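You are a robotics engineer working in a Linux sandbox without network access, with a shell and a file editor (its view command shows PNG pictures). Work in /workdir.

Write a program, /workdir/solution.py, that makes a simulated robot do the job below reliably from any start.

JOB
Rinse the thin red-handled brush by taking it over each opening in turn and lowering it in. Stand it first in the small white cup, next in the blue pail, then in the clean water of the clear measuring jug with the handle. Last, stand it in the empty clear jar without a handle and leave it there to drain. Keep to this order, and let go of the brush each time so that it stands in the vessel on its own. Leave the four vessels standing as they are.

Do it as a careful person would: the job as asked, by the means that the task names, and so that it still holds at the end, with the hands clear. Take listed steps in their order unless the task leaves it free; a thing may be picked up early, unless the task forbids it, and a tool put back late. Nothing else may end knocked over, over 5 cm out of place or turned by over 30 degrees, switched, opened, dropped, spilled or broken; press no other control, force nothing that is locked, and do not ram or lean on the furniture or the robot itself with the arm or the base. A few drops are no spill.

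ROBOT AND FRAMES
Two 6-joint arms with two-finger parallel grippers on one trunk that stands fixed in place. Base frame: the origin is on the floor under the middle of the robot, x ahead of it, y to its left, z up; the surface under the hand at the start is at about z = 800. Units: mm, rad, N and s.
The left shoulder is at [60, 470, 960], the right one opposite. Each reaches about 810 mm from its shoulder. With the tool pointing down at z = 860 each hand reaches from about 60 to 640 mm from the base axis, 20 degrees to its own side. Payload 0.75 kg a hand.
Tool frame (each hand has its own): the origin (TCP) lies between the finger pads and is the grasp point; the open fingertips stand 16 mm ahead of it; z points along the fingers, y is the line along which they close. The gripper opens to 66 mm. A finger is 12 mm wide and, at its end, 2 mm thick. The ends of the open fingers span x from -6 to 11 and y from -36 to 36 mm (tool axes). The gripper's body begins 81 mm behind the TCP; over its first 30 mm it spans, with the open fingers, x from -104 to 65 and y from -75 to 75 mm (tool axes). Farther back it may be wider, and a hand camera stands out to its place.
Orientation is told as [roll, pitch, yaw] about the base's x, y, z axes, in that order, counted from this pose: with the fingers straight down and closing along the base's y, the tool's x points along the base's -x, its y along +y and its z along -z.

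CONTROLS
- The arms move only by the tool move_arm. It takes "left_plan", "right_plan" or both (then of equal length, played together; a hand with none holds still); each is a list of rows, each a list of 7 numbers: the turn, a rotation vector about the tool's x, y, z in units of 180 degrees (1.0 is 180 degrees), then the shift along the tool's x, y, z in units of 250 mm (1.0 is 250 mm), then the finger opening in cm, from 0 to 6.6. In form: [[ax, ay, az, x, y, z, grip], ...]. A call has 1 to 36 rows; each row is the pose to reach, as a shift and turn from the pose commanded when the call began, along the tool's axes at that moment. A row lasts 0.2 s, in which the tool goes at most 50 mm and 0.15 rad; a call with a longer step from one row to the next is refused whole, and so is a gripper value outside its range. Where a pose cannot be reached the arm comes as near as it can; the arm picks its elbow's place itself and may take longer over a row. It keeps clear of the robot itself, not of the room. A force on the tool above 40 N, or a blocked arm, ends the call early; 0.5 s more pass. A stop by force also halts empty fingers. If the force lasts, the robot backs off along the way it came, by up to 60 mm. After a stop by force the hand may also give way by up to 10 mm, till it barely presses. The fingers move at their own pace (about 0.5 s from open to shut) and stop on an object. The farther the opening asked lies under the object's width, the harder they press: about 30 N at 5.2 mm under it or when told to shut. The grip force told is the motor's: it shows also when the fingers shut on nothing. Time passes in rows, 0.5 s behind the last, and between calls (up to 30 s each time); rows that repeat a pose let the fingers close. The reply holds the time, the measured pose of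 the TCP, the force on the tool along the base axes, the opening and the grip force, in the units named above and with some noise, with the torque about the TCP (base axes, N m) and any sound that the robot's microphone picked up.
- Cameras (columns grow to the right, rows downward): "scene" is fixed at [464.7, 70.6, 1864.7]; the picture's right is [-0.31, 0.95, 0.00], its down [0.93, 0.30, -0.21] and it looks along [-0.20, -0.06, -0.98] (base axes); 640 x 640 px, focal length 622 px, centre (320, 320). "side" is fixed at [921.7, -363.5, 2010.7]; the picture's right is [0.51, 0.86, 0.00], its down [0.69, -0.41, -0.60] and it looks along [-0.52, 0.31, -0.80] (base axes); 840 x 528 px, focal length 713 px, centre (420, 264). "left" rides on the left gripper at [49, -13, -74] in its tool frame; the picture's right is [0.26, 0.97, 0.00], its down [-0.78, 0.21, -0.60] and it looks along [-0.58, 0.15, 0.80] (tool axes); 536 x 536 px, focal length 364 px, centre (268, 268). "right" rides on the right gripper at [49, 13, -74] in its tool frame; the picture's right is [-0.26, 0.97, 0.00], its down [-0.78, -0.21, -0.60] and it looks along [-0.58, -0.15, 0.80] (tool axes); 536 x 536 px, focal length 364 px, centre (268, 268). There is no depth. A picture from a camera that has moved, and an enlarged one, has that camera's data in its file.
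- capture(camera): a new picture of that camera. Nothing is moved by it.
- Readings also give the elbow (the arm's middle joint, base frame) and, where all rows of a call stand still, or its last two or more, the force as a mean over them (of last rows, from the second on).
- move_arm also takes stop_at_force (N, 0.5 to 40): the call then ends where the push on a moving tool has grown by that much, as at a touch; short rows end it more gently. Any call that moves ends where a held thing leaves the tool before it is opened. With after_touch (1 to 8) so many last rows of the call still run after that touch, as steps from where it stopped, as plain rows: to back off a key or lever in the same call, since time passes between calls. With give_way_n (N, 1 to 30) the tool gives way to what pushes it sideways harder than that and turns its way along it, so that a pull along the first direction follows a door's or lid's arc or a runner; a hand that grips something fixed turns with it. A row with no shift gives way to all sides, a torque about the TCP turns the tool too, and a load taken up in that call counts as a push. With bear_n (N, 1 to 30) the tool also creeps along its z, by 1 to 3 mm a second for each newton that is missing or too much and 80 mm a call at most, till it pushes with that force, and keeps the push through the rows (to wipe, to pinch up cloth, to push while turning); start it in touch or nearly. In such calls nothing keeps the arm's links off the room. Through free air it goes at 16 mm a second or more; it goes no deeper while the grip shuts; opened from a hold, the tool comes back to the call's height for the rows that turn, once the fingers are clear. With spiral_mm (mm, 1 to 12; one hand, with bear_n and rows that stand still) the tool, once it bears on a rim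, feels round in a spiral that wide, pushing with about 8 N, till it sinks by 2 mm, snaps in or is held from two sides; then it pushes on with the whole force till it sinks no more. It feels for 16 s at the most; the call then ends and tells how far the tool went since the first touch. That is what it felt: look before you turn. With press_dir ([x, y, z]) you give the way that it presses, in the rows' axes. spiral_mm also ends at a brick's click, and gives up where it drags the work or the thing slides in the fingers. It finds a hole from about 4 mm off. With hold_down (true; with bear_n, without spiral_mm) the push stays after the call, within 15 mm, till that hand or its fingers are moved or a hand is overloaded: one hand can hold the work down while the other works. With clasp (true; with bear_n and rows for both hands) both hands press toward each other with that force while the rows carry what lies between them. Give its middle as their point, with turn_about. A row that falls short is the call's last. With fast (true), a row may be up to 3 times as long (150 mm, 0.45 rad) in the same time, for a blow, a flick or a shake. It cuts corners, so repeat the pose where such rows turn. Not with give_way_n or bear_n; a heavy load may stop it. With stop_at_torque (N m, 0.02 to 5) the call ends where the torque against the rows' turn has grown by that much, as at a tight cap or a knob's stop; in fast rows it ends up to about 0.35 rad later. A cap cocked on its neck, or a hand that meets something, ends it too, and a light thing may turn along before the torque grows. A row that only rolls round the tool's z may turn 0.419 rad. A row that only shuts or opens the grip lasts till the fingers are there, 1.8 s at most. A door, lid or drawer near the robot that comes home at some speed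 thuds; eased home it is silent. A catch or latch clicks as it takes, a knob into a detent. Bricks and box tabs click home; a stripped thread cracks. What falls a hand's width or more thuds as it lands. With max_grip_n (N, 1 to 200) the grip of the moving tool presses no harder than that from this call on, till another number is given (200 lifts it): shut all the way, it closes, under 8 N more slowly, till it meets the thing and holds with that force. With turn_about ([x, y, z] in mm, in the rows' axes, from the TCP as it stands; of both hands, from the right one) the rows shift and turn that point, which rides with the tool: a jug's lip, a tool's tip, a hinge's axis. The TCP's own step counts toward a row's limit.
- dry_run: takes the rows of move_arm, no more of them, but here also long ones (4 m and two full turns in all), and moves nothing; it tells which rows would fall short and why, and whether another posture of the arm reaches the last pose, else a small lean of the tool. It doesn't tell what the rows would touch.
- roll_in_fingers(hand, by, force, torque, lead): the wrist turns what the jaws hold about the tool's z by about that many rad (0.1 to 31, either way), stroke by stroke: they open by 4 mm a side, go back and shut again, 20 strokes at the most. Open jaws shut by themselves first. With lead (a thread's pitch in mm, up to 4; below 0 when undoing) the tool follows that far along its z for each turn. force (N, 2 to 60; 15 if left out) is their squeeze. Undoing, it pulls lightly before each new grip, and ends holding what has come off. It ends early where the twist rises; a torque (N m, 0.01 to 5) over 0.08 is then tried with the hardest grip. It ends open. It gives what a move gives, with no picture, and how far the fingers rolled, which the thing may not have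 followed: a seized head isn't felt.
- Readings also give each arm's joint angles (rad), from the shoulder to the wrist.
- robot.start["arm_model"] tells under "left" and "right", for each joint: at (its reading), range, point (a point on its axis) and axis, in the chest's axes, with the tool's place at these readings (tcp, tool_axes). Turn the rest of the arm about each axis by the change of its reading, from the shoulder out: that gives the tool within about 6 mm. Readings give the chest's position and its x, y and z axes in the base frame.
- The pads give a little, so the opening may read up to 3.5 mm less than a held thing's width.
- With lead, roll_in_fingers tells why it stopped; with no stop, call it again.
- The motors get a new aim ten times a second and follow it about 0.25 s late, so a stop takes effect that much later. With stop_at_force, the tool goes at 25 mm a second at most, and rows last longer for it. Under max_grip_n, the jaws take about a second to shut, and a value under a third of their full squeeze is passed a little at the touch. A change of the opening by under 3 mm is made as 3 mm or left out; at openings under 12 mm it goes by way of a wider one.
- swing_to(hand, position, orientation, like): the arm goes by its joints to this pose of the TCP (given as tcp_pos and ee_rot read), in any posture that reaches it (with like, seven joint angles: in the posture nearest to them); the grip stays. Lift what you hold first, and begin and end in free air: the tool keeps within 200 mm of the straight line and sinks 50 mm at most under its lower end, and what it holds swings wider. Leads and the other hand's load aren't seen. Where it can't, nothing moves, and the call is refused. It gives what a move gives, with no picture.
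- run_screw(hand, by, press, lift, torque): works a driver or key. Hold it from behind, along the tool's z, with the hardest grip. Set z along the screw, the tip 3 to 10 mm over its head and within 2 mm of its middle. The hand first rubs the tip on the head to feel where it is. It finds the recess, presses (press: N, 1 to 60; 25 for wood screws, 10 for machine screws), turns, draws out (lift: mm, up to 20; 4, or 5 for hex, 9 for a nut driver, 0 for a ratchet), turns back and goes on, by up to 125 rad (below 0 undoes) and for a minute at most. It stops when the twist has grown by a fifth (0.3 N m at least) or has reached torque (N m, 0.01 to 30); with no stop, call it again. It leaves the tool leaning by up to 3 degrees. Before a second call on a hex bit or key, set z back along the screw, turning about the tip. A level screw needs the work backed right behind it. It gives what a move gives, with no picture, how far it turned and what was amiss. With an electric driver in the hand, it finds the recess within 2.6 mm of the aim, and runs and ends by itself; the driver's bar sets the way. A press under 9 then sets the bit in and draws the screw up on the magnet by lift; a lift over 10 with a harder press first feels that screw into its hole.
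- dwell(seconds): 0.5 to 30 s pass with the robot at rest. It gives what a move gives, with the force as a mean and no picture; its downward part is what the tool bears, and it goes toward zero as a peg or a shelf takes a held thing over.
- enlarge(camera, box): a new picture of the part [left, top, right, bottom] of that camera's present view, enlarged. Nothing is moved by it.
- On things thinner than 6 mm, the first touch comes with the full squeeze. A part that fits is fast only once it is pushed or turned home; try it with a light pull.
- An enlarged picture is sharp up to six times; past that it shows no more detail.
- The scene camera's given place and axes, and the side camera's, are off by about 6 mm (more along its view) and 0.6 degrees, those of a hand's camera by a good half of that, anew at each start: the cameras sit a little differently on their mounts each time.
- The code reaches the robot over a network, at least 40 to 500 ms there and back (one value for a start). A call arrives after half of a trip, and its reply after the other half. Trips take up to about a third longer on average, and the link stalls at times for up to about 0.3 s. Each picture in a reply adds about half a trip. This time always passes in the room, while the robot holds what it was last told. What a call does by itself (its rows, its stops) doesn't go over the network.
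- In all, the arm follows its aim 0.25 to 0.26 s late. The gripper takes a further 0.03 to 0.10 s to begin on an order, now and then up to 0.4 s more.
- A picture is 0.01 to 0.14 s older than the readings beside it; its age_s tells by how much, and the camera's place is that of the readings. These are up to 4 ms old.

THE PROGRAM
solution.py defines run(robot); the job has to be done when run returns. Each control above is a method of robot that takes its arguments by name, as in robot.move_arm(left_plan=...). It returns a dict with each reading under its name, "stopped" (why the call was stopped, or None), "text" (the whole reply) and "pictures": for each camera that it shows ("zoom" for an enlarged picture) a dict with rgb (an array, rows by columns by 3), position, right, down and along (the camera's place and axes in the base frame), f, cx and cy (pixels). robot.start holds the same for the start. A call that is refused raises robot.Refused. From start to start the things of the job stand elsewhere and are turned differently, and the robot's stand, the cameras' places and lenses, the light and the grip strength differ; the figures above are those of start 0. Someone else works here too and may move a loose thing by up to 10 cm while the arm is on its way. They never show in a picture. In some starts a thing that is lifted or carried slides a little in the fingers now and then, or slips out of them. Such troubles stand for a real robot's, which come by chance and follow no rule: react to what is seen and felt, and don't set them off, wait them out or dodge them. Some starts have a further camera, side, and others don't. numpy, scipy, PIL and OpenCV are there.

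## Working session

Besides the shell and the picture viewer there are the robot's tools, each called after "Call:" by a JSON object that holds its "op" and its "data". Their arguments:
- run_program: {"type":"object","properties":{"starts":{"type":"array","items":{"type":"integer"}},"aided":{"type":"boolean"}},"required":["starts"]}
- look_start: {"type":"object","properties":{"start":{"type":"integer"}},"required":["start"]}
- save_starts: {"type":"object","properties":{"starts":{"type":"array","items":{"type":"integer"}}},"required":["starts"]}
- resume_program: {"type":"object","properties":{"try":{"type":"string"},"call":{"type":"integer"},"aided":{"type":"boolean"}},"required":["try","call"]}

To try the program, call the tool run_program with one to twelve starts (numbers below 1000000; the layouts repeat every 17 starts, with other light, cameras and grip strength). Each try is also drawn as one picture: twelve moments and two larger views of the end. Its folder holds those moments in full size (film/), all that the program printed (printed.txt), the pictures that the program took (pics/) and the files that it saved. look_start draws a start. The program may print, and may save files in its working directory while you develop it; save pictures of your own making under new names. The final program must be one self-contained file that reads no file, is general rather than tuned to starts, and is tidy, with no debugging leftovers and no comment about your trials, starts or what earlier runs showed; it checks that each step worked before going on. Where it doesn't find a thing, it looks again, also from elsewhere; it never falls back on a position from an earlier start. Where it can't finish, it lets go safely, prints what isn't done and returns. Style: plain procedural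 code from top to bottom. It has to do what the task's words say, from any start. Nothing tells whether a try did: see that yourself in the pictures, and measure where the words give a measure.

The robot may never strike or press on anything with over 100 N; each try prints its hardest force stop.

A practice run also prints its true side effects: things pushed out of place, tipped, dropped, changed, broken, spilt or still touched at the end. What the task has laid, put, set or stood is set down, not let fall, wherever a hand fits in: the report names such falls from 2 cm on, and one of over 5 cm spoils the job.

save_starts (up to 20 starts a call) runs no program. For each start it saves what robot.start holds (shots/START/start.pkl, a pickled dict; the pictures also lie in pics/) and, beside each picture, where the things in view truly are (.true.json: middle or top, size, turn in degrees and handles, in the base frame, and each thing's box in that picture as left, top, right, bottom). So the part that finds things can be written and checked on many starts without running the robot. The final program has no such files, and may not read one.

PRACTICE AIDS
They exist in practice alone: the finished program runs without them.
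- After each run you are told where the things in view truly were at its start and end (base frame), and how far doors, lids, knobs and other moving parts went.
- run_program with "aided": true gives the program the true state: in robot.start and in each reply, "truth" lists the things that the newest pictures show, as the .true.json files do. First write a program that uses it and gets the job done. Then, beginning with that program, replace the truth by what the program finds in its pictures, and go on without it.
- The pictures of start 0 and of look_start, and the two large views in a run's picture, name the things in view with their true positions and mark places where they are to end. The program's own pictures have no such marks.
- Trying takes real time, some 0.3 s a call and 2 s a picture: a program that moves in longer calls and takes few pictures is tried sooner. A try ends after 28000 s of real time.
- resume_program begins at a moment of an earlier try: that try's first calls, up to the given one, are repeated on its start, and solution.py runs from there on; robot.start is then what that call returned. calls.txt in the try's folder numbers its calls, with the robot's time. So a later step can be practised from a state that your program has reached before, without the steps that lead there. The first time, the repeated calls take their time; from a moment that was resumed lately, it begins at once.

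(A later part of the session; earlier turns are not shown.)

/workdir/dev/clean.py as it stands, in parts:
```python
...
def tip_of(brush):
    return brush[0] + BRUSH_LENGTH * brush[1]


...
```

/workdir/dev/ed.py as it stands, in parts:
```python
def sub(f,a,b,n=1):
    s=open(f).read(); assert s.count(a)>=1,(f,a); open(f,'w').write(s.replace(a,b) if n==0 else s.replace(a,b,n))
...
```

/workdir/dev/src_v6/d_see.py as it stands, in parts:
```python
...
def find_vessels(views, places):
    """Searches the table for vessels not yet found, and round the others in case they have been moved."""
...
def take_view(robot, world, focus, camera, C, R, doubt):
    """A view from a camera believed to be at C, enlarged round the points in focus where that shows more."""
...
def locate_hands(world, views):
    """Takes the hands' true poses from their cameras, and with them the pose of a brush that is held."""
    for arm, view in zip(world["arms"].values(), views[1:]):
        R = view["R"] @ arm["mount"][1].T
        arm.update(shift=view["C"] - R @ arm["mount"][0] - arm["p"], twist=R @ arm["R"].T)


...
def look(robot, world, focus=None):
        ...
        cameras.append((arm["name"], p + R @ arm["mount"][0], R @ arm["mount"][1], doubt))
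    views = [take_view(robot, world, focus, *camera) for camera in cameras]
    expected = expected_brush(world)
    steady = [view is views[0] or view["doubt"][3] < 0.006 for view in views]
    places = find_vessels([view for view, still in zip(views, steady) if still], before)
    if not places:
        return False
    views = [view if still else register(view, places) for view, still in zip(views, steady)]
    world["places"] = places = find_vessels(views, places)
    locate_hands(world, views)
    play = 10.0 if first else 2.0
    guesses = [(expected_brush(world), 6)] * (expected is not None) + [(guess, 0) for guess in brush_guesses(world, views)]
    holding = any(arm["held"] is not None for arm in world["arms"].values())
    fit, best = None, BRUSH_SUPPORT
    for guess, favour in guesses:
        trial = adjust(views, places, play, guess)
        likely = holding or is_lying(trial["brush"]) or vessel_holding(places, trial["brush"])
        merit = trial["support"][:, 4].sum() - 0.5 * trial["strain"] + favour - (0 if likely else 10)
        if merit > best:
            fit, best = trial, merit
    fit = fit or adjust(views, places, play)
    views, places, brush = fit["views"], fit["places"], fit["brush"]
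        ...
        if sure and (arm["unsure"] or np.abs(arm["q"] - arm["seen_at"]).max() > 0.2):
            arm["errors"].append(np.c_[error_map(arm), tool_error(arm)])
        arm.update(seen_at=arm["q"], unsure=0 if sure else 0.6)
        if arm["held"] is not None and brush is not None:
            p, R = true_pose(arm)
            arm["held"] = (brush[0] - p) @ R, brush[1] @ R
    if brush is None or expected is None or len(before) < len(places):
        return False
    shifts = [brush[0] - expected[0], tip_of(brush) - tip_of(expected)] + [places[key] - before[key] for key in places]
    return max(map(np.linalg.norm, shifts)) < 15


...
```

Call:
{"op": "run_program", "data": {"starts": [3012,3013,3014,3015,3016,3017,3018,3019,3020,3021,3022,3023]}}

```text
start 3012: the program ran to its end; ended at 378 s after 230 calls; force stops 0; side effects: none; picture: runs/016_start3012/film.png
truly, at the start (base frame, mm): red round brush middle [350.0, -170.0, 805.0], turned 90.0 degrees; mixing cup middle [427.0, -288.0, 836.0], turned 154.0 degrees; water pail middle [468.0, 0.0, 856.0], turned 90.0 degrees; measuring jug middle [418.0, 301.0, 872.0], turned -33.0 degrees; clear water jar middle [330.0, 120.0, 885.0], turned 90.0 degrees; pail's wire loop middle [372.0, -5.0, 898.0], turned to -0.0 degrees (shut 0.0, open 85.0)
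truly, at the end (base frame, mm): red round brush middle [326.0, 109.0, 900.0], turned 62.0 degrees; mixing cup middle [425.0, -288.0, 836.0], turned 156.0 degrees; water pail middle [468.0, 0.0, 856.0], turned 90.0 degrees; measuring jug middle [418.0, 301.0, 872.0], turned -33.0 degrees; clear water jar middle [330.0, 120.0, 885.0], turned 90.0 degrees; hair dryer middle [641.0, -670.0, 835.0], turned 0.0 degrees; hair dryer cord middle [434.0, -725.0, 807.0]
truly, parts that move: pail's wire loop turns from 0 (shut) to 85 (open) degrees: -0 at the start, -0 to -0 on the way, -0 at the end; dryer switch slides from 0 (shut) to 13 (open) mm: 0 at the start, 0 to 0 on the way, 0 at the end
Done: the brush has stood in the cup, the pail and the jug, and is left in the jar.

start 3013: the program ran to its end; ended at 348 s after 219 calls; force stops 0; side effects: none; picture: runs/016_start3013/film.png
truly, at the start (base frame, mm): red round brush middle [350.0, -220.0, 805.0], turned 90.0 degrees; mixing cup middle [519.0, -214.0, 836.0], turned -55.0 degrees; water pail middle [468.0, -50.0, 856.0], turned 90.0 degrees; measuring jug middle [449.0, 237.0, 872.0], turned -91.0 degrees; clear water jar middle [306.0, 78.0, 885.0], turned 86.0 degrees; pail's wire loop middle [372.0, -55.0, 898.0], turned to -0.0 degrees (shut 0.0, open 85.0)
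truly, at the end (base frame, mm): red round brush middle [299.0, 83.0, 900.0], turned -28.0 degrees; mixing cup middle [518.0, -215.0, 836.0], turned -54.0 degrees; water pail middle [468.0, -50.0, 856.0], turned 90.0 degrees; measuring jug middle [449.0, 237.0, 872.0], turned -91.0 degrees; clear water jar middle [306.0, 78.0, 885.0], turned 86.0 degrees
truly, parts that move: pail's wire loop turns from 0 (shut) to 85 (open) degrees: -0 at the start, -0 to -0 on the way, -0 at the end
Done: the brush has stood in the cup, the pail and the jug, and is left in the jar.

start 3014: the program ran to its end; ended at 441 s after 238 calls; force stops 0; side effects: none; picture: runs/016_start3014/film.png
truly, at the start (base frame, mm): red round brush middle [350.0, -170.0, 805.0], turned 90.0 degrees; mixing cup middle [486.0, -231.0, 836.0], turned -20.0 degrees; water pail middle [468.0, 0.0, 856.0], turned 90.0 degrees; measuring jug middle [460.0, 312.0, 872.0], turned 53.0 degrees; clear water jar middle [330.0, 120.0, 885.0], turned 90.0 degrees; pail's wire loop middle [372.0, -5.0, 898.0], turned to -0.0 degrees (shut 0.0, open 85.0)
truly, at the end (base frame, mm): red round brush middle [325.0, 114.0, 899.0], turned 36.0 degrees; mixing cup middle [485.0, -230.0, 836.0], turned -19.0 degrees; water pail middle [468.0, 0.0, 856.0], turned 90.0 degrees; measuring jug middle [460.0, 312.0, 872.0], turned 53.0 degrees; clear water jar middle [330.0, 120.0, 885.0], turned 90.0 degrees; hair dryer cord middle [435.0, -725.0, 807.0]; hair dryer middle [641.0, -670.0, 835.0], turned 0.0 degrees
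truly, parts that move: pail's wire loop turns from 0 (shut) to 85 (open) degrees: -0 at the start, -0 to -0 on the way, -0 at the end; dryer switch slides from 0 (shut) to 13 (open) mm: 0 at the start, 0 to 0 on the way, 0 at the end
Done: the brush has stood in the cup, the pail and the jug, and is left in the jar.

start 3015: the program ran to its end; ended at 359 s after 226 calls; force stops 0; side effects: none; picture: runs/016_start3015/film.png
truly, at the start (base frame, mm): red round brush middle [400.0, -170.0, 805.0], turned 90.0 degrees; mixing cup middle [573.0, -299.0, 836.0], turned 108.0 degrees; water pail middle [518.0, 0.0, 856.0], turned 90.0 degrees; measuring jug middle [530.0, 215.0, 872.0], turned 90.0 degrees; clear water jar middle [387.0, 196.0, 885.0], turned -75.0 degrees; pail's wire loop middle [422.0, -5.0, 898.0], turned to -0.0 degrees (shut 0.0, open 85.0)
truly, at the end (base frame, mm): red round brush middle [381.0, 202.0, 900.0], turned -59.0 degrees; mixing cup middle [573.0, -298.0, 836.0], turned 108.0 degrees; water pail middle [518.0, 0.0, 856.0], turned 90.0 degrees; measuring jug middle [530.0, 215.0, 872.0], turned 89.0 degrees; clear water jar middle [387.0, 195.0, 885.0], turned -75.0 degrees; hair dryer cord middle [485.0, -725.0, 807.0]; hair dryer middle [691.0, -670.0, 835.0], turned 0.0 degrees
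truly, parts that move: pail's wire loop turns from 0 (shut) to 85 (open) degrees: -0 at the start, -0 to -0 on the way, -0 at the end; dryer switch slides from 0 (shut) to 13 (open) mm: 0 at the start, 0 to 0 on the way, 0 at the end
Done: the brush has stood in the cup, the pail and the jug, and is left in the jar.

start 3016: the program ran to its end; ended at 395 s after 218 calls; force stops 0; side effects: none; picture: runs/016_start3016/film.png
truly, at the start (base frame, mm): red round brush middle [350.0, -170.0, 805.0], turned 90.0 degrees; mixing cup middle [414.0, -176.0, 836.0], turned 87.0 degrees; water pail middle [468.0, 0.0, 856.0], turned 90.0 degrees; measuring jug middle [425.0, 319.0, 872.0], turned -77.0 degrees; clear water jar middle [330.0, 120.0, 885.0], turned 90.0 degrees; pail's wire loop middle [372.0, -5.0, 898.0], turned to -0.0 degrees (shut 0.0, open 85.0)
truly, at the end (base frame, mm): red round brush middle [333.0, 111.0, 900.0], turned 104.0 degrees; mixing cup middle [412.0, -176.0, 836.0], turned 89.0 degrees; water pail middle [468.0, 0.0, 856.0], turned 90.0 degrees; measuring jug middle [425.0, 319.0, 872.0], turned -77.0 degrees; clear water jar middle [330.0, 120.0, 885.0], turned 90.0 degrees; hair dryer cord middle [435.0, -725.0, 807.0]; hair dryer middle [641.0, -670.0, 835.0], turned 0.0 degrees; hair dryer plug middle [320.0, -898.0, 930.0], turned -180.0 degrees
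truly, parts that move: pail's wire loop turns from 0 (shut) to 85 (open) degrees: -0 at the start, -0 to -0 on the way, -0 at the end; dryer switch slides from 0 (shut) to 13 (open) mm: 0 at the start, 0 to 0 on the way, 0 at the end
Done: the brush has stood in the cup, the pail and the jug, and is left in the jar.

start 3017: the program ran to its end; ended at 394 s after 220 calls; force stops 0; side effects: none; picture: runs/016_start3017/film.png
truly, at the start (base frame, mm): red round brush middle [350.0, -170.0, 805.0], turned 90.0 degrees; mixing cup middle [442.0, -247.0, 836.0], turned -141.0 degrees; water pail middle [468.0, 0.0, 856.0], turned 90.0 degrees; measuring jug middle [430.0, 281.0, 872.0], turned 170.0 degrees; clear water jar middle [330.0, 120.0, 885.0], turned 90.0 degrees; pail's wire loop middle [372.0, -5.0, 898.0], turned to -0.0 degrees (shut 0.0, open 85.0)
truly, at the end (base frame, mm): red round brush middle [331.0, 127.0, 899.0], turned -93.0 degrees; mixing cup middle [441.0, -247.0, 836.0], turned -140.0 degrees; water pail middle [468.0, 0.0, 856.0], turned 90.0 degrees; measuring jug middle [430.0, 281.0, 872.0], turned 170.0 degrees; clear water jar middle [330.0, 119.0, 885.0], turned 90.0 degrees; hair dryer middle [641.0, -670.0, 835.0], turned 0.0 degrees; hair dryer cord middle [434.0, -725.0, 807.0]
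truly, parts that move: pail's wire loop turns from 0 (shut) to 85 (open) degrees: -0 at the start, -0 to -0 on the way, -0 at the end; dryer switch slides from 0 (shut) to 13 (open) mm: 0 at the start, 0 to 0 on the way, 0 at the end
Done: the brush has stood in the cup, the pail and the jug, and is left in the jar.

start 3018: the program ran to its end; ended at 414 s after 221 calls; force stops 0; side effects: none; picture: runs/016_start3018/film.png
truly, at the start (base frame, mm): red round brush middle [350.0, -120.0, 805.0], turned 90.0 degrees; mixing cup middle [425.0, -185.0, 836.0], turned -128.0 degrees; water pail middle [468.0, 50.0, 856.0], turned 90.0 degrees; measuring jug middle [410.0, 337.0, 872.0], turned 146.0 degrees; clear water jar middle [314.0, 171.0, 885.0], turned 173.0 degrees; pail's wire loop middle [372.0, 45.0, 898.0], turned to -0.0 degrees (shut 0.0, open 85.0)
truly, at the end (base frame, mm): red round brush middle [306.0, 167.0, 899.0], turned 18.0 degrees; mixing cup middle [424.0, -185.0, 836.0], turned -127.0 degrees; water pail middle [468.0, 50.0, 856.0], turned 90.0 degrees; measuring jug middle [410.0, 337.0, 872.0], turned 146.0 degrees; clear water jar middle [314.0, 171.0, 885.0], turned 173.0 degrees; hair dryer cord middle [434.0, -675.0, 807.0]; hair dryer middle [641.0, -620.0, 835.0], turned 0.0 degrees; hair dryer plug middle [320.0, -848.0, 930.0], turned 180.0 degrees
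truly, parts that move: pail's wire loop turns from 0 (shut) to 85 (open) degrees: -0 at the start, -0 to -0 on the way, -0 at the end; dryer switch slides from 0 (shut) to 13 (open) mm: 0 at the start, 0 to 0 on the way, 0 at the end
Done: the brush has stood in the cup, the pail and the jug, and is left in the jar.

start 3019: the program ran to its end; ended at 386 s after 225 calls; force stops 0; side effects: none; picture: runs/016_start3019/film.png
truly, at the start (base frame, mm): red round brush middle [350.0, -270.0, 805.0], turned 90.0 degrees; mixing cup middle [438.0, -338.0, 836.0], turned -173.0 degrees; water pail middle [468.0, -100.0, 856.0], turned 90.0 degrees; measuring jug middle [483.0, 213.0, 872.0], turned 78.0 degrees; clear water jar middle [336.0, 130.0, 885.0], turned -3.0 degrees; pail's wire loop middle [372.0, -105.0, 898.0], turned to -0.0 degrees (shut 0.0, open 85.0)
truly, at the end (base frame, mm): red round brush middle [336.0, 138.0, 899.0], turned -76.0 degrees; mixing cup middle [436.0, -338.0, 836.0], turned -171.0 degrees; water pail middle [468.0, -100.0, 856.0], turned 90.0 degrees; measuring jug middle [483.0, 213.0, 872.0], turned 78.0 degrees; clear water jar middle [336.0, 130.0, 885.0], turned -3.0 degrees; hair dryer middle [641.0, -770.0, 835.0], turned 0.0 degrees
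truly, parts that move: pail's wire loop turns from 0 (shut) to 85 (open) degrees: -0 at the start, -0 to -0 on the way, -0 at the end; dryer switch slides from 0 (shut) to 13 (open) mm: 0 at the start, 0 to 0 on the way, 0 at the end
Done: the brush has stood in the cup, the pail and the jug, and is left in the jar.

start 3020: the program ran to its end; ended at 378 s after 220 calls; force stops 0; side effects: none; picture: runs/016_start3020/film.png
truly, at the start (base frame, mm): red round brush middle [300.0, -120.0, 805.0], turned 90.0 degrees; mixing cup middle [478.0, -215.0, 836.0], turned 33.0 degrees; water pail middle [418.0, 50.0, 856.0], turned 90.0 degrees; measuring jug middle [430.0, 265.0, 872.0], turned 90.0 degrees; clear water jar middle [270.0, 232.0, 885.0], turned -148.0 degrees; pail's wire loop middle [322.0, 45.0, 898.0], turned to -0.0 degrees (shut 0.0, open 85.0)
truly, at the end (base frame, mm): red round brush middle [271.0, 222.0, 900.0], turned 80.0 degrees; mixing cup middle [478.0, -214.0, 836.0], turned 33.0 degrees; water pail middle [418.0, 50.0, 856.0], turned 90.0 degrees; measuring jug middle [430.0, 265.0, 872.0], turned 90.0 degrees; clear water jar middle [270.0, 232.0, 885.0], turned -148.0 degrees; hair dryer middle [591.0, -620.0, 835.0], turned 0.0 degrees; hair dryer cord middle [385.0, -675.0, 807.0]; hair dryer plug middle [270.0, -848.0, 930.0], turned -180.0 degrees
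truly, parts that move: pail's wire loop turns from 0 (shut) to 85 (open) degrees: -0 at the start, -0 to -0 on the way, -0 at the end; dryer switch slides from 0 (shut) to 13 (open) mm: 0 at the start, 0 to 0 on the way, 0 at the end
Done: the brush has stood in the cup, the pail and the jug, and is left in the jar.

start 3021: the program ran to its end; ended at 367 s after 222 calls; force stops 0; side effects: none; picture: runs/016_start3021/film.png
truly, at the start (base frame, mm): red round brush middle [400.0, -170.0, 805.0], turned 90.0 degrees; mixing cup middle [485.0, -244.0, 836.0], turned 126.0 degrees; water pail middle [518.0, 0.0, 856.0], turned 90.0 degrees; measuring jug middle [518.0, 254.0, 872.0], turned -175.0 degrees; clear water jar middle [380.0, 120.0, 885.0], turned 90.0 degrees; pail's wire loop middle [422.0, -5.0, 898.0], turned to -0.0 degrees (shut 0.0, open 85.0)
truly, at the end (base frame, mm): red round brush middle [375.0, 127.0, 900.0], turned -75.0 degrees; mixing cup middle [484.0, -244.0, 836.0], turned 127.0 degrees; water pail middle [518.0, 0.0, 856.0], turned 90.0 degrees; measuring jug middle [518.0, 254.0, 872.0], turned -175.0 degrees; clear water jar middle [380.0, 120.0, 885.0], turned 90.0 degrees; hair dryer cord middle [484.0, -725.0, 807.0]; hair dryer middle [691.0, -670.0, 835.0], turned 0.0 degrees
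truly, parts that move: pail's wire loop turns from 0 (shut) to 85 (open) degrees: -0 at the start, -0 to -0 on the way, -0 at the end; dryer switch slides from 0 (shut) to 13 (open) mm: 0 at the start, 0 to 0 on the way, 0 at the end
Done: the brush has stood in the cup, the pail and the jug, and is left in the jar.

start 3022: the program ran to its end; ended at 435 s after 222 calls; force stops 0; side effects: none; picture: runs/016_start3022/film.png
truly, at the start (base frame, mm): red round brush middle [350.0, -120.0, 805.0], turned 90.0 degrees; mixing cup middle [434.0, -88.0, 836.0], turned 9.0 degrees; water pail middle [468.0, 50.0, 856.0], turned 90.0 degrees; measuring jug middle [491.0, 343.0, 872.0], turned 97.0 degrees; clear water jar middle [321.0, 233.0, 885.0], turned -3.0 degrees; pail's wire loop middle [372.0, 45.0, 898.0], turned to -0.0 degrees (shut 0.0, open 85.0); hair dryer cord middle [434.0, -675.0, 807.0]
truly, at the end (base frame, mm): red round brush middle [322.0, 225.0, 899.0], turned 102.0 degrees; mixing cup middle [434.0, -88.0, 836.0], turned 9.0 degrees; water pail middle [468.0, 50.0, 856.0], turned 90.0 degrees; measuring jug middle [491.0, 343.0, 872.0], turned 97.0 degrees; clear water jar middle [321.0, 233.0, 885.0], turned -3.0 degrees; hair dryer cord middle [434.0, -675.0, 807.0]; hair dryer middle [641.0, -620.0, 835.0], turned 0.0 degrees; hair dryer plug middle [320.0, -848.0, 930.0], turned 180.0 degrees
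truly, parts that move: pail's wire loop turns from 0 (shut) to 85 (open) degrees: -0 at the start, -0 to -0 on the way, -0 at the end; dryer switch slides from 0 (shut) to 13 (open) mm: 0 at the start, 0 to 0 on the way, 0 at the end
Done: the brush has stood in the cup, the pail and the jug, and is left in the jar.

start 3023: the program ran to its end; ended at 361 s after 215 calls; force stops 0; side effects: none; picture: runs/016_start3023/film.png
truly, at the start (base frame, mm): red round brush middle [300.0, -170.0, 805.0], turned 90.0 degrees; mixing cup middle [456.0, -189.0, 836.0], turned 99.0 degrees; water pail middle [418.0, 0.0, 856.0], turned 90.0 degrees; measuring jug middle [392.0, 311.0, 872.0], turned 158.0 degrees; clear water jar middle [280.0, 120.0, 885.0], turned 90.0 degrees; pail's wire loop middle [322.0, -5.0, 898.0], turned to -0.0 degrees (shut 0.0, open 85.0)
truly, at the end (base frame, mm): red round brush middle [270.0, 118.0, 900.0], turned 13.0 degrees; mixing cup middle [453.0, -191.0, 836.0], turned 101.0 degrees; water pail middle [418.0, 0.0, 856.0], turned 90.0 degrees; measuring jug middle [392.0, 311.0, 872.0], turned 158.0 degrees; clear water jar middle [280.0, 120.0, 885.0], turned 90.0 degrees; dryer switch middle [553.0, -679.0, 855.0], slid to 0.0 (shut 0.0, open 13.0); hair dryer middle [591.0, -670.0, 835.0], turned 0.0 degrees; hair dryer cord middle [384.0, -725.0, 807.0]
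truly, parts that move: pail's wire loop turns from 0 (shut) to 85 (open) degrees: -0 at the start, -0 to -0 on the way, -0 at the end; dryer switch slides from 0 (shut) to 13 (open) mm: 0 at the start, 0 to 0 on the way, 0 at the end
Done: the brush has stood in the cup, the pail and the jug, and is left in the jar.
```

```bash
cd /workdir; python dev/brief.py runs/016_* 2>&1 | cut -c1-220 | head -120; cat dev/stands.py
```

```text
##### runs/016_start3012
 8 12.2 survey True t9.8
 8 12.2 plan_pick cup: right station 112 angle -68 roll 0 t2.5
 33 72.1 feel_down ends [-1.3 -0.9 1.7] 
 40 78.8 LOOK 5 False brush [19, 25, 32] others [79] strain 10 vis [326 266 300] seen cup,pail,jar MOVED jar [90.1 66.3] held [111.4 -1.1 -26.4] -69 tipshift [1.1 -0.5 -0.2] w 8.8 | tip [350.6 -93.6 917.4] lean 90 in Non
 40 78.8 plan_stance cup: [330. 6. 0.] 
 63 116.9 transfer =========== cup True t40.7
 63 116.9 plan_pick pail: right station 55 angle 35 roll 180 t1.5
 68 128.8 LOOK 10 False brush [44, 29, 37] others [108, 108] strain 7 vis [931 79 863] seen cup,pail,jug,jar MOVED pail [0.3 -3.4] MOVED jar [-90.8 -67.2] | tip [406.8 -276. 802.1] lean 35 in cup
 68 128.8 transfer =========== pail None t8.9
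 74 139.9 survey True t2.3
 74 139.9 plan_pick pail: right station 55 angle -35 roll 0 t1.7
 99 179.3 plan_stance pail: [210. 18. 0.] 
118 209.9 slide_to True err [-1. -0.3 -5.4] 0.6 deg F [0. -1. -9.] 
123 213.7 transfer =========== pail True t23.3
123 213.7 plan_pick jug: left station 10 angle 75 roll 210 
152 262.7 plan_stance jug: [270. 6. 180.] 
175 297.0 transfer =========== jug True t22.5
175 297.0 plan_pick jar: left station 10 angle 55 roll 180 t1.1
199 332.4 plan_stance jar: [240. 18. 195.] 
223 365.0 transfer =========== jar True t20.0
230 376.4 survey True t2.4
##### runs/016_start3013
 8 11.8 survey True t9.5
 8 11.8 plan_pick cup: right station 92 angle 68 roll 180 t3.7
 32 69.0 feel_down ends [2. -1.6 0.7] 
 39 75.0 plan_stance cup: [330. 6. 195.] 
 44 84.3 LOOK 6 True brush [33, 22, 44] others [89] strain 5 vis [354 0 370] seen cup,pail,jar held [-75.4 -0.5 -12.8] 69 tipshift [10.4 0.5 1.5] w 8.8 | tip [524.9 -209.5 913.3] lean 28 in None
 57 107.8 slide_to True err [-1.6 -1.6 -6.1] 0.8 deg F [16. 10. -3.] 
 62 111.5 transfer =========== cup True t38.4
 62 111.5 plan_pick pail: right station 55 angle 75 roll 180 t1.0
 88 149.5 plan_stance pail: [120. 18. 150.] 
112 186.4 transfer =========== pail True t24.1
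112 186.4 plan_pick jug: left station 75 angle -35 roll 0 
126 211.5 slide_to True err [-3.2 1.8 -5.5] 1.1 deg F [-12. 14. 1.] 
140 229.2 plan_stance jug: [210. 18. 0.] 
164 265.1 transfer =========== jug True t23.3
164 265.1 plan_pick jar: left station 10 angle 15 roll 180 t1.1
189 304.2 plan_stance jar: [150. 18. 225.] 
213 338.1 transfer =========== jar True t21.5
219 346.9 survey True t1.6
##### runs/016_start3014
 8 14.5 survey True t9.0
 8 14.5 plan_pick cup: right station 92 angle 68 roll 180 t3.4
 34 77.2 feel_down ends [-0.8 -0.9 1.1] 
 41 84.4 plan_stance cup: [315. 6. 195.] 
 64 128.0 transfer =========== cup True t37.6
 64 128.0 plan_pick pail: right station 75 angle -55 roll 0 t1.4
 89 178.8 plan_stance pail: [180. 18. 330.] 
113 221.1 transfer =========== pail True t25.8
113 221.1 plan_pick jug: left station 75 angle -55 roll 15 t1.1
126 251.7 slide_to True err [-3.3 0.7 -8.1] 0.9 deg F [-18. 21. -3.] 
140 272.6 plan_stance jug: [240. 6. 0.] 
163 311.9 transfer =========== jug True t20.7
163 311.9 plan_pick jar: left station 10 angle -35 roll 15 t1.3
187 352.2 plan_stance jar: [210. 18. 30.] 
204 379.5 LOOK 32 False brush [0, 0, 0] others [14, 14] strain 2 vis [535 701 263] seen pail,jug,jar held [10. 0.2 -1.9] -36 tipshift [0. 0. 0.] w 5.6
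206 390.1 plan_stance jar: [210. 18. 30.] 
230 423.9 transfer =========== jar True t24.6
238 439.1 survey True t1.9
##### runs/016_start3015
 8 13.5 survey True t11.5
 8 13.5 plan_pick cup: right station 92 angle -68 roll 0 t4.0
 33 67.8 slide_to True err [0.5 -1.3 5.4] 0.3 deg F [1. -5. 20.] 
 34 69.4 feel_down ends [-0.1 -1.4 -0.4] 
 41 76.7 plan_stance cup: [285. 6. 30.] 
 64 114.2 transfer =========== cup True t36.8
 64 114.2 plan_pick pail: right station 55 angle -55 roll 15 t1.3
 92 157.9 plan_stance pail: [165. 32. 315.] 
100 178.4 slide_to True err [-0.1 -0.3 -5.8] 0.7 deg F [4. 3. 6.] 
116 195.5 transfer =========== pail True t25.1
116 195.5 plan_pick jug: left station 10 angle 35 roll 180 
144 240.8 plan_stance jug: [150. 6. 240.] 
167 272.1 transfer =========== jug True t18.7
167 272.1 plan_pick jar: left station 10 angle -15 roll 0 
193 309.4 plan_stance jar: [120. 18. 150.] 
218 344.5 transfer =========== jar True t16.5
226 357.8 survey True t2.7
##### runs/016_start3016
 8 14.3 survey True t11.6
 8 14.3 plan_pick cup: right station 65 angle -55 roll 0 t2.2
 31 74.8 feel_down ends [1.2 0.1 2.3] 
 38 82.0 plan_stance cup: [315. 6. 30.] 
 61 120.8 transfer =========== cup True t35.9
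 61 120.8 plan_pick pail: right station 55 angle -35 roll 0 t1.8
 86 163.5 plan_stance pail: [210. 18. 0.] 
110 203.1 transfer =========== pail True t22.4
110 203.1 plan_pick jug: left station 10 angle -55 roll 45 
133 248.1 slide_to True err [0.7 -0.8 -5.3] 0.7 deg F [1. -2. -8.] 
138 253.9 plan_stance jug: [285. 6. 0.] 
161 293.7 transfer =========== jug True t21.7
161 293.7 plan_pick jar: left station 10 angle 55 roll 180 t1.1
187 339.7 plan_stance jar: [285. 18. 180.] 
193 354.0 slide_to True err [-0. -0.6 -5.5] 0.7 deg F [1. -1. 4.] 
211 380.4 transfer =========== jar True t22.6
218 392.7 survey True t2.0
##### runs/016_start3017
 8 12.9 survey True t10.2
 8 12.9 plan_pick cup: right station 114 angle 80 roll 180 t3.4
 32 76.3 slide_to True err [0. -0.1 5.1] 0.4 deg F [-6. -7. 12.] 
 33 77.8 feel_down ends [-0.1 -0.2 -0.9] 
 40 85.0 plan_stance cup: [330. 6. 180.] 
 63 124.1 transfer =========== cup True t39.2
 63 124.1 plan_pick pail: right station 75 angle -55 roll 0 t1.3
 88 169.8 plan_stance pail: [180. 18. 330.] 
 96 192.9 slide_to True err [-1.6 0.4 -7.3] 0.6 deg F [-4. -2. 4.] 
112 211.8 transfer =========== pail True t25.7
112 211.8 plan_pick jug: left station 10 angle -15 roll 0 
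136 258.6 slide_to True err [-0.6 0.7 -5.1] 0.8 deg F [-0. 3. -8.] 
141 264.7 plan_stance jug: [210. 6. 0.] 
164 300.5 transfer =========== jug True t22.8
164 300.5 plan_pick jar: left station 10 angle 15 roll 180 t1.5
189 342.7 plan_stance jar: [90. 18. 330.] 
213 380.3 transfer =========== jar True t20.3
220 392.5 survey True t2.7
##### runs/016_start3018
 8 13.8 survey True t10.9
 8 13.8 plan_pick cup: right station 114 angle 80 roll 180 t1.9
 32 79.3 feel_down ends [1.1 0. 0.3] 
 39 87.2 plan_stance cup: [330. 6. 180.] 
# sheet of the raw pictures after each release: one row per run, per vessel the scene zoom and the best hand picture
import sys,re,pickle,cv2,numpy as np
rows=[]
for d in sys.argv[1:]:
    t=open(d+'/log.txt').read().split('\n'); n=0; tiles=[]
    for l in t:
        m=re.search(r'LOOK (\d+)',l)
        if m: n=int(m.group(1))
        m=re.search(r'transfer =+ (\w+) True',l)
        if m:
            D=pickle.load(open(f'{d}/look{n:02d}.pkl','rb'))
            im=cv2.imdecode(D['pics'][0]['rgb'],1)[...,::-1]
            im=np.ascontiguousarray(cv2.resize(im,(330,330),interpolation=cv2.INTER_AREA))
            cv2.putText(im,d.split('start')[1]+' '+m.group(1),(4,16),0,0.55,(255,0,0),2)
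            tiles.append(im)
    tiles+=[np.zeros((330,330,3),np.uint8)]*(5-len(tiles))
    rows.append(np.hstack(tiles[:5]))
cv2.imwrite('/workdir/dev/a.png',np.vstack(rows))
```

```bash
cd /workdir; python dev/brief.py runs/016_* 2>&1 | cut -c1-260 | tail -n +117 | grep -v "plan_\|slide_to\|feel_down"; grep -c MOVED runs/016_*/log.txt; grep -h "MOVED" runs/016_*/log.txt | sed 's/sup.*seen/../' | cut -c1-160; grep -n "LOOK [4-9] \|LOOK 10" runs/016_start3012/log.txt | cut -c1-330
```

```text
 8 13.8 survey True t10.9
 62 127.6 transfer =========== cup True t38.6
113 217.9 transfer =========== pail True t23.9
165 311.1 transfer =========== jug True t24.2
214 398.4 transfer =========== jar True t25.3
221 411.7 survey True t1.9
##### runs/016_start3019
 8 13.7 survey True t11.4
 63 119.0 transfer =========== cup True t35.2
115 207.0 transfer =========== pail True t25.4
166 291.1 transfer =========== jug True t20.0
218 373.2 transfer =========== jar True t18.9
225 384.6 survey True t2.4
##### runs/016_start3020
 8 12.2 survey True t10.6
 61 117.2 transfer =========== cup True t40.9
113 203.3 transfer =========== pail True t25.7
163 285.4 transfer =========== jug True t22.6
213 364.9 transfer =========== jar True t23.8
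220 377.0 survey True t2.2
##### runs/016_start3021
 8 13.7 survey True t9.0
 64 115.5 transfer =========== cup True t35.6
113 199.2 transfer =========== pail True t25.6
166 281.8 transfer =========== jug True t19.8
215 355.7 transfer =========== jar True t16.6
222 365.7 survey True t1.7
##### runs/016_start3022
 8 14.4 survey True t11.6
 65 136.3 transfer =========== cup True t38.2
116 236.3 transfer =========== pail True t28.1
165 329.6 transfer =========== jug True t23.3
215 419.9 transfer =========== jar True t22.2
222 433.3 survey True t2.7
##### runs/016_start3023
 8 13.7 survey True t9.1
 62 114.1 transfer =========== cup True t38.9
111 193.8 transfer =========== pail True t25.7
159 272.5 transfer =========== jug True t23.2
208 348.9 transfer =========== jar True t21.2
215 359.8 survey True t1.8
runs/016_start3012/log.txt:4
runs/016_start3013/log.txt:2
runs/016_start3014/log.txt:2
runs/016_start3015/log.txt:1
runs/016_start3016/log.txt:2
runs/016_start3017/log.txt:2
runs/016_start3018/log.txt:1
runs/016_start3019/log.txt:2
runs/016_start3020/log.txt:1
runs/016_start3021/log.txt:1
runs/016_start3022/log.txt:0
runs/016_start3023/log.txt:3
 40  78.8 LOOK 5 False t2.6 .. cup,pail,jar MOVED jar [90.1 66.3]
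 68 128.8 LOOK 10 False t3.5 .. cup,pail,jug,jar MOVED pail [ 0.3 -3.4] MOVED jar [-90.8 -67.2]
 84 157.9 LOOK 13 True t2.7 .. cup,pail,jar MOVED pail [-0.1 -2.8]
136 237.1 LOOK 21 True t2.5 .. cup,pail,jug,jar MOVED jar [-2.2  2.4]
 67 121.7 LOOK 10 True t2.0 .. cup,pail,jug,jar MOVED jar [ 0.1 -3.1]
 88 149.5 LOOK 13 True t2.5 .. cup,pail,jar MOVED cup [ 0.4 -3. ]
 69 142.9 LOOK 10 True t2.4 .. cup,pail,jug,jar MOVED jar [ 1.3 -2.7] MOVED jug [-2.4  0.6]
125 245.5 LOOK 19 True t2.2 .. cup,pail,jug,jar MOVED jug [ 0.5 -2.6]
122 207.6 LOOK 18 True t1.7 .. cup,pail,jug,jar MOVED cup [ 2.5 -3.8]
138 253.9 LOOK 21 True t1.8 .. cup,pail,jug,jar MOVED jug [ 0.  -2.7]
218 392.7 LOOK 34 True t1.9 .. cup,pail,jug,jar MOVED cup [-1.   2.7]
 75 149.9 LOOK 11 True t2.6 .. cup,pail,jug,jar MOVED jar [0.1 2.7]
220 392.5 LOOK 34 True t2.6 .. cup,pail,jug,jar MOVED cup [-1.4  4.6]
 73 150.8 LOOK 11 True t2.5 .. cup,pail,jar MOVED jar [1.  2.3]
 68 130.6 LOOK 10 True t2.4 .. cup,pail,jug,jar MOVED jar [ 0.2 -2.5]
122 221.2 LOOK 18 True t1.6 .. cup,pail,jug,jar MOVED jar [-0.6 -2.7]
126 227.2 LOOK 19 True t2.6 .. cup,pail,jug,jar MOVED jar [-1.8  1.8]
119 210.8 LOOK 18 True t1.5 .. cup,pail,jug,jar MOVED cup [-2.1  1.7]
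 67 127.5 LOOK 10 True t2.8 .. cup,pail,jug,jar MOVED jar [0.4 2.8]
 87 155.9 LOOK 13 True t2.3 .. cup,pail,jar MOVED cup [-2.5 -1.4]
164 280.2 LOOK 26 True t2.6 .. cup,pail,jug,jar MOVED jar [ 2.2 -2. ]
20: 26  56.9 LOOK 4 True t4.2 sup [[85, 172, 0, 29], [0, 27, 60, 17], [10, 95, 0, 37]] brush [24, 29, 39] others [93, 45] strain 2 vis [416 360 396] seen cup,pail,jug,jar
34: 40  78.8 LOOK 5 False t2.6 sup [[84, 153, 0, 0], [0, 17, 22, 27], [35, 59, 0, 5]] brush [19, 25, 32] others [79] strain 10 vis [326 266 300] seen cup,pail,jar MOVED jar [90.1 66.3]
39: 45  87.8 LOOK 6 True t3.6 sup [[46, 25, 0, 0], [21, 0, 0, 0], [37, 66, 0, 0]] brush [36, 19, 42] others [73] strain 9 vis [103  26 305] seen cup,pail
44: 51  97.8 LOOK 7 True t4.4 sup [[26, 0, 0, 0], [10, 0, 0, 0], [49, 97, 0, 0]] brush [38, 22, 44] others [103] strain 4 vis [ 36  11 328] seen cup,pail
48: 56 105.9 LOOK 8 True t3.1 sup [[16, 0, 0, 0], [1, 0, 0, 0], [30, 106, 0, 0]] brush [35, 20, 41] others [95] strain 2 vis [ 19   4 308] seen cup,pail
52: 63 116.9 LOOK 9 True t2.5 sup [[81, 0, 0, 0], [62, 0, 0, 0], [50, 109, 0, 0]] brush [46, 27, 43] others [113, 116] strain 3 vis [116  79 353] seen cup,pail
58: 68 128.8 LOOK 10 False t3.5 sup [[41, 214, 108, 96], [63, 0, 0, 0], [33, 117, 63, 57]] brush [44, 29, 37] others [108, 108] strain 7 vis [931  79 863] seen cup,pail,jug,jar MOVED pail [ 0.3 -3.4] MOVED jar [-90.8 -67.2]
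```

View /workdir/runs/016_start3012/look05.jpg

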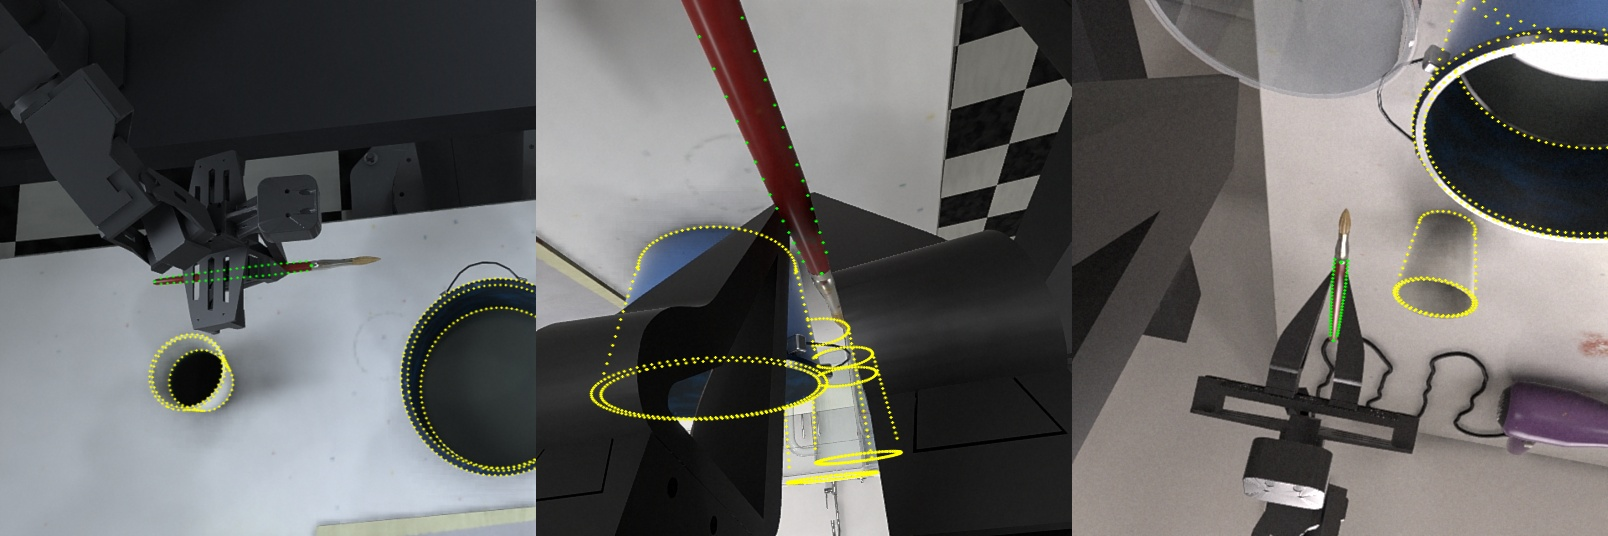

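```bash
cd /workdir; python - <<'EOF'
import re,glob,numpy as np
for f in sorted(glob.glob('runs/0[01][0-9]_*/log.txt')):
    if f<'runs/009': continue
    for l in open(f):
        for m in re.finditer(r'MOVED (\w+) \[([^\]]*)\]',l):
            v=np.array(m.group(2).split(),float)
            if np.linalg.norm(v)>12: print(f.split('/')[1],re.search(r'LOOK \d+ \w+',l).group(0),m.group(1),v)
EOF
cat dev/replay.py; cat dev/moved.py | head -60
```

```text
010_start1016 LOOK 15 False cup [ 5.7 15.2]
010_start1016 LOOK 16 False cup [ -5.6 -15.1]
010_start1016 LOOK 17 False cup [ 4.1 25.7]
010_start1016 LOOK 18 False cup [ -4.1 -25.9]
010_start1016 LOOK 48 False cup [ -8.9 -14.9]
010_start1016 LOOK 51 False cup [ -8.  -15.8]
010_start1016 LOOK 65 False cup [20.1 -6.1]
010_start1016 LOOK 69 False cup [ 49.4 -42. ]
010_start1016 LOOK 82 False pail [32.1 15.6]
010_start1016 LOOK 86 False pail [35.1 12.3]
013_start4008 LOOK 6 False cup [ 23.3 -13.9]
013_start4008 LOOK 15 False pail [ 10.  -24.4]
013_start4008 LOOK 24 False jug [ 46.2 -31.6]
013_start4009 LOOK 14 False pail [-3.  41.4]
013_start4009 LOOK 23 False jug [-36.7 -69.6]
013_start4010 LOOK 11 False cup [-21.6  31.6]
013_start4010 LOOK 14 False cup [44.3 70.2]
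013_start4010 LOOK 28 False jug [-46.5 -26.3]
013_start4011 LOOK 6 False cup [-32.2  19.9]
013_start4011 LOOK 12 False cup [-66.1  54. ]
013_start4012 LOOK 14 False pail [44.1 28.2]
013_start4012 LOOK 20 False pail [ 55.3 -51.3]
013_start4013 LOOK 6 False cup [-53.7 -46.1]
013_start4013 LOOK 15 False pail [-26.5  -5.4]
013_start4013 LOOK 29 False jug [ -2.8 -33.6]
013_start4014 LOOK 14 False pail [-42.  -12.6]
013_start4014 LOOK 31 False jar [-19.2 -31.4]
013_start4015 LOOK 6 False cup [45.3 -5.8]
013_start4015 LOOK 20 False pail [-39.8 -11.3]
013_start4015 LOOK 21 False pail [ 6.7 23.8]
013_start4015 LOOK 26 False jug [-82.6  22.3]
014_start4022 LOOK 33 False cup [118.9 -10. ]
014_start4022 LOOK 34 False cup [-119.1   10.1]
014_start4023 LOOK 35 False jar [-40.8  -3.2]
016_start3012 LOOK 5 False jar [90.1 66.3]
016_start3012 LOOK 10 False jar [-90.8 -67.2]
# chained replay of recorded looks:  python dev/replay.py tag dir...
import sys,os
os.environ['OMP_NUM_THREADS']=os.environ['OPENBLAS_NUM_THREADS']='1'
exec(open('/workdir/dev/lib.py').read())
cv2.setNumThreads(1)
import copy
class Fake:
    def __init__(s,lens): s.start=dict(pictures=lens)
    def load(s,L):
        s.L=L; s.pics=[dict(p,rgb=cv2.imdecode(p['rgb'],1)) for p in L['pics']]; s.i=0
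    def dwell(s,seconds): return s.L['reply']
    def capture(s,camera,box=None):
        p=s.pics[('scene','right','left').index(camera)]; return dict(pictures={camera:p,'zoom':p})
    enlarge=capture
FITS=[]; _adj=adjust
def adjust(views,*a,**k):
    r=_adj(views,*a,**k)
    if len(views)>1: FITS.append(r)
    return r
def replay(d,upto=99,hook=None,show=()):
    out=[]; world=None
    for n in range(1,upto+1):
        f=f'{d}/look{n:02d}.pkl'
        if not os.path.exists(f): break
        L=pickle.load(open(f,'rb')); w0=L['world']
        if world is None:
            world=copy.deepcopy(w0); rb=Fake(None); rb.load(L); rb.start['pictures']=dict(zip(('scene','right','left'),rb.pics))
            for a in world['arms'].values(): a.update(errors=[],unsure=2.8,seen_at=np.zeros(6))
        rb.load(L)
        for h,a in world['arms'].items():
            b=w0['arms'][h]
            if b['held'] is None and a['held'] is not None:
                a['held']=None
                v=vessel_holding(world['places'],world['brush']) if world['brush'] else None
                if v: world['brush']=leaning_brush(world['places'],v,lean_of(world['brush'][1])[0],VESSELS[v]['corner'])
            elif b['held'] is not None and a['held'] is None: a['held']=b['held']
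            a['opening']=b['opening']
        if hook: hook(n,world,rb,L)
        before=copy.deepcopy(world); FITS.clear(); t0=time.process_time()
        ok=look(rb,world,L['focus']); t0=time.process_time()-t0
        tr=list(L['truth'].values()); tb,tx=truebrush(tr),truexy(tr); br=world['brush']
        r=dict(d=d,n=n,ok=ok,t=t0,found=br is not None,held=None,focus=L['focus'] is not None)
        fit=[f for f in FITS if f['places'] is world['places']][0]; r['sup']=fit['support']; r['strain']=fit['strain']; r['vis']=fit['visible'].sum(1); r['visv']=fit['visible']; r['doubt']=[v['doubt'][3] for v in fit['views']]; r['ev']={k:vessel_scores(fit['views'],k,xy[None])[0] for k,xy in world['places'].items()}
        if tb is not None and tx:
            v=min(tx,key=lambda v:np.linalg.norm(tx[v]-tip_of(tb)[:2])); g=np.r_[world['places'].get(v,tx[v])-tx[v],0]; r['v']=v
            r['g']={v:world['places'][v]-tx[v] for v in tx if v in world['places']}
            err=lambda b:np.r_[b[0]-tb[0]-g,tip_of(b)-tip_of(tb)-g]
            if br is not None: r['err']=err(br)
            r['alts']=[(round(f['support'][:,4].sum()),round(np.abs(err(f['brush'])).max()),round(f['strain'])) for f in FITS if f['brush'] is not None]
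        for h,a in world['arms'].items():
            if a['held'] is not None: r['held']=np.r_[a['held'][0]-before['arms'][h]['held'][0],tip_of(a['held'])-tip_of(before['arms'][h]['held'])]
        r['fix']=np.array([v['fix'][:6] for v in fit['views']])*[1,1,1,57,57,57]
        out.append(r)
        if n in show:
            cv2.imwrite(f'/workdir/dev/show{list(show).index(n)}.png',np.hstack([cv2.resize(draw(p['rgb'],v,fit['places'],fit['brush']),(536,536),interpolation=cv2.INTER_AREA) for p,v in zip(rb.pics,fit['views'])])[...,::-1])
    return out
def line(r):
    np.set_printoptions(precision=1)
    return '%s %2d %s %s err %s held %s sup %s ves %s vis %s alts %s'%(r['d'][5:],r['n'],r['ok'],r.get('v'),r.get('err'),r['held'],r['sup'][:,4].round().astype(int),r['sup'][:,:4].sum(1).round().astype(int),r['vis'].astype(int),r.get('alts'))
if __name__=='__main__' and len(sys.argv)>2:
    from multiprocessing import Pool
    with Pool(2) as p: R=sum(p.map(replay,sys.argv[2:],1),[])
    pickle.dump(R,open(f'/workdir/dev/R_{sys.argv[1]}.pkl','wb'))
    E=np.array([r['err'] for r in R if 'err' in r]); m=np.maximum(np.linalg.norm(E[:,:3],axis=1),np.linalg.norm(E[:,3:],axis=1))
    print(len(R),'notfound',sum(not r['found'] for r in R),'notok',sum(not r['ok'] for r in R),'rms',np.sqrt((E**2).mean(0)),'mean',E.mean(0),'pct',np.percentile(m,[50,75,90,97,100]),'t %.1f'%np.mean([r['t'] for r in R]))
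    for r in R:
        if not r['found'] or ('err' in r and np.abs(r['err']).max()>6) or (not r['ok'] and r['n']>1): print(' '.join(line(r).split()))
# offline: the belief about one thing is put off by up to 10 cm before a recorded look
import sys
ds=sys.argv[1:]; sys.argv=sys.argv[:1]
exec(open('/workdir/dev/replay.py').read())
for d in ds:
    rng=np.random.default_rng(int(d.split('start')[1]))
    N=len(glob.glob(d+'/look*.pkl'))
    L1=pickle.load(open(f'{d}/look01.pkl','rb')); rb=Fake(None); rb.load(L1); rb.start['pictures']=dict(zip(('scene','right','left'),rb.pics))
    for n in range(2,N):
        L=pickle.load(open(f'{d}/look{n:02d}.pkl','rb')); ref=pickle.load(open(f'{d}/look{n+1:02d}.pkl','rb'))['world']
        w=copy.deepcopy(L['world']); rb.load(L)
        held=any(a['held'] is not None for a in w['arms'].values())
        src=None if held else vessel_holding(w['places'],w['brush'])
        if not held and src is None: what='brush'
        elif L['focus'] and len(L['focus'])==3: what=min(w['places'],key=lambda k:np.linalg.norm(w['places'][k]-L['focus'][2][:2]))
        elif src and rng.random()<.7: what=src
        else: what=rng.choice(ORDER)
        if what!='brush' and what not in w['places']: continue
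        for _ in range(50):
            a=rng.uniform(0,7); v=rng.uniform(18,100)*np.array([np.cos(a),np.sin(a)])
            if what=='brush' or all(np.linalg.norm(w['places'][what]+v-xy)>VESSELS[what]['outer']+VESSELS[k]['outer'] for k,xy in w['places'].items() if k!=what): break
        if what!='brush': w['places'][what]=w['places'][what]+v
        if what in('brush',src): w['brush']=w['brush'][0]+np.r_[v,0],w['brush'][1]
        ok=look(rb,w,L['focus'])
        e={k:round(np.linalg.norm(w['places'][k]-ref['places'][k])) for k in w['places'] if k in ref['places'] and np.linalg.norm(w['places'][k]-ref['places'][k])>3}
        be=None if w['brush'] is None else round(np.linalg.norm(w['brush'][0]-ref['brush'][0]))
        he=max(np.linalg.norm(w['arms'][h]['shift']-ref['arms'][h]['shift']) for h in HANDS)
        print(d[5:],n,what,'held' if held else src,'focus',L['focus'] and len(L['focus']),'by %.0f'%np.linalg.norm(v),'ok',ok,'err',e,'seen',what in w['seen'],'brush',be,'hand %.0f'%he,'BAD' if e or ok else '',flush=True)
```

```bash
cd /workdir; cat > /tmp/e.py <<'EOF'
exec(open('/workdir/dev/ed.py').read())
sub(S,'''    world["places"] = places = find_vessels(views, places)
    locate_hands(world, views)
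''','''    places = find_vessels(views, places)
    if focus and largest_shift(before.values(), places.values()) > SURPRISE:
        places = find_vessels([take_view(robot, world, None, *cameras[0])] + views[1:], before)
    world["places"] = places
    locate_hands(world, views)
''')
sub(S,'''    shifts = [brush[0] - expected[0], tip_of(brush) - tip_of(expected)] + [places[key] - before[key] for key in places]
    return max(map(np.linalg.norm, shifts)) < 15
''','''    return largest_shift([expected[0], tip_of(expected), *before.values()], [brush[0], tip_of(brush), *places.values()]) < SURPRISE
''')
EOF
grep -n "places" src/d_see.py | sed -n 1,200p | grep -n "return {\|dict(places)\|places = {"; cat dev/stress.py
```

```text
13:288:    places = {name: xy + moves[ORDER.index(name), :2] for name, xy in places.items()}
22:351:    finds, places = [], dict(places)
27:365:    return {**places, **settled}


# ======== dev stress: the harness opens the fingers mid-carry, or puts the belief about a thing off
_STRESS='MODE'
_R={}
class _Drop:
    def __init__(s,r): s.r=r; s.start=r.start; s.Refused=r.Refused; s.n=0; s.w={'left':66,'right':66}
    def __getattr__(s,k):
        def f(**kw):
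            if k=='move_arm':
                key,rows=list(kw.items())[0]; h=key[:-5]
                if rows[0][6]==0 and len(rows)>5 and 1.5<s.w[h]<13:
                    s.n+=1
                    if s.n in _R['drops']:
                        m=max(2,int(len(rows)*_R['rng'].uniform(.2,.9)))
                        s.r.move_arm(**{key:rows[:m]}); s.r.move_arm(**{key:[[0]*6+[1.6]]*3}); rep=s.r.move_arm(**{key:[[0]*7]})
                        _p('HARNESS DROP at held move',s.n,'tcp',rep[h+'_tcp_pos']); s.w[h]=rep[h+'_gripper_width']
                        return dict(rep,stopped='harness drop')
            rep=getattr(s.r,k)(**kw)
            for h in s.w: s.w[h]=rep.get(h+'_gripper_width',s.w[h])
            return rep
        return f
def _shove(world,what):
    rng=_R['rng']; src=vessel_holding(world['places'],world['brush']) if all(a['held'] is None for a in world['arms'].values()) else 'hand'
    what=what or src or 'brush'
    for _ in range(200):
        a=rng.uniform(0,7); v=rng.uniform(25,100)*np.array([np.cos(a),np.sin(a)])
        if what=='brush':
            if gap_to_vessels(world['places'],brush_points(world['brush'][0]+np.r_[v,0],world['brush'][1])).min()>25 and world['brush'][0][0]+v[0]>230: break
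        elif world['places'][what][0]+v[0]>260 and all(np.linalg.norm(world['places'][what]+v-xy)>VESSELS[what]['outer']+VESSELS[k]['outer']+10 for k,xy in world['places'].items() if k!=what): break
    if what!='brush': world['places']={**world['places'],what:world['places'][what]+v}
    if what in('brush',src): world['brush']=world['brush'][0]+np.r_[v,0],world['brush'][1]
    _p('HARNESS SHOVE',what,v)
_pick,_stand,_lower=pick,stand,lower
def _tick(world,what):
    _R['n']+=1
    if _R['n'] in _R['shoves']: _shove(world,what); return True
def pick(robot,world,arm,hold,roll):
    if _tick(world,None):
        t=ORDER[min(3,ORDER.index(vessel_holding(world['places'],world['brush']))+1)] if not is_lying(world['brush']) else 'cup'
        plan=plan_pick(world,t,0)
        if not plan or plan[0] is not arm: return look(robot,world) and False
        arm,hold,roll=plan
    return _pick(robot,world,arm,hold,roll)
def stand(robot,world,arm,name,onward):
    _tick(world,name); return _stand(robot,world,arm,name,onward)
def run(robot):
    rng=np.random.default_rng(int(abs(robot.start['left_tcp_pos'][0])*10+abs(robot.start['right_tcp_pos'][2])*1000))
    _R.update(rng=rng,n=0,drops=[],shoves=[])
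    if _STRESS=='drop': a=int(rng.integers(1,22)); _R['drops']=[a,a+int(rng.integers(8,22))]
    else: _R['shoves']=sorted(rng.choice(np.arange(1,11),3,replace=False))
    _p('HARNESS',_R['drops'],_R['shoves'])
    try: _run(_Spy(_Drop(robot)))
    except Exception: _p(traceback.format_exc()); raise
```

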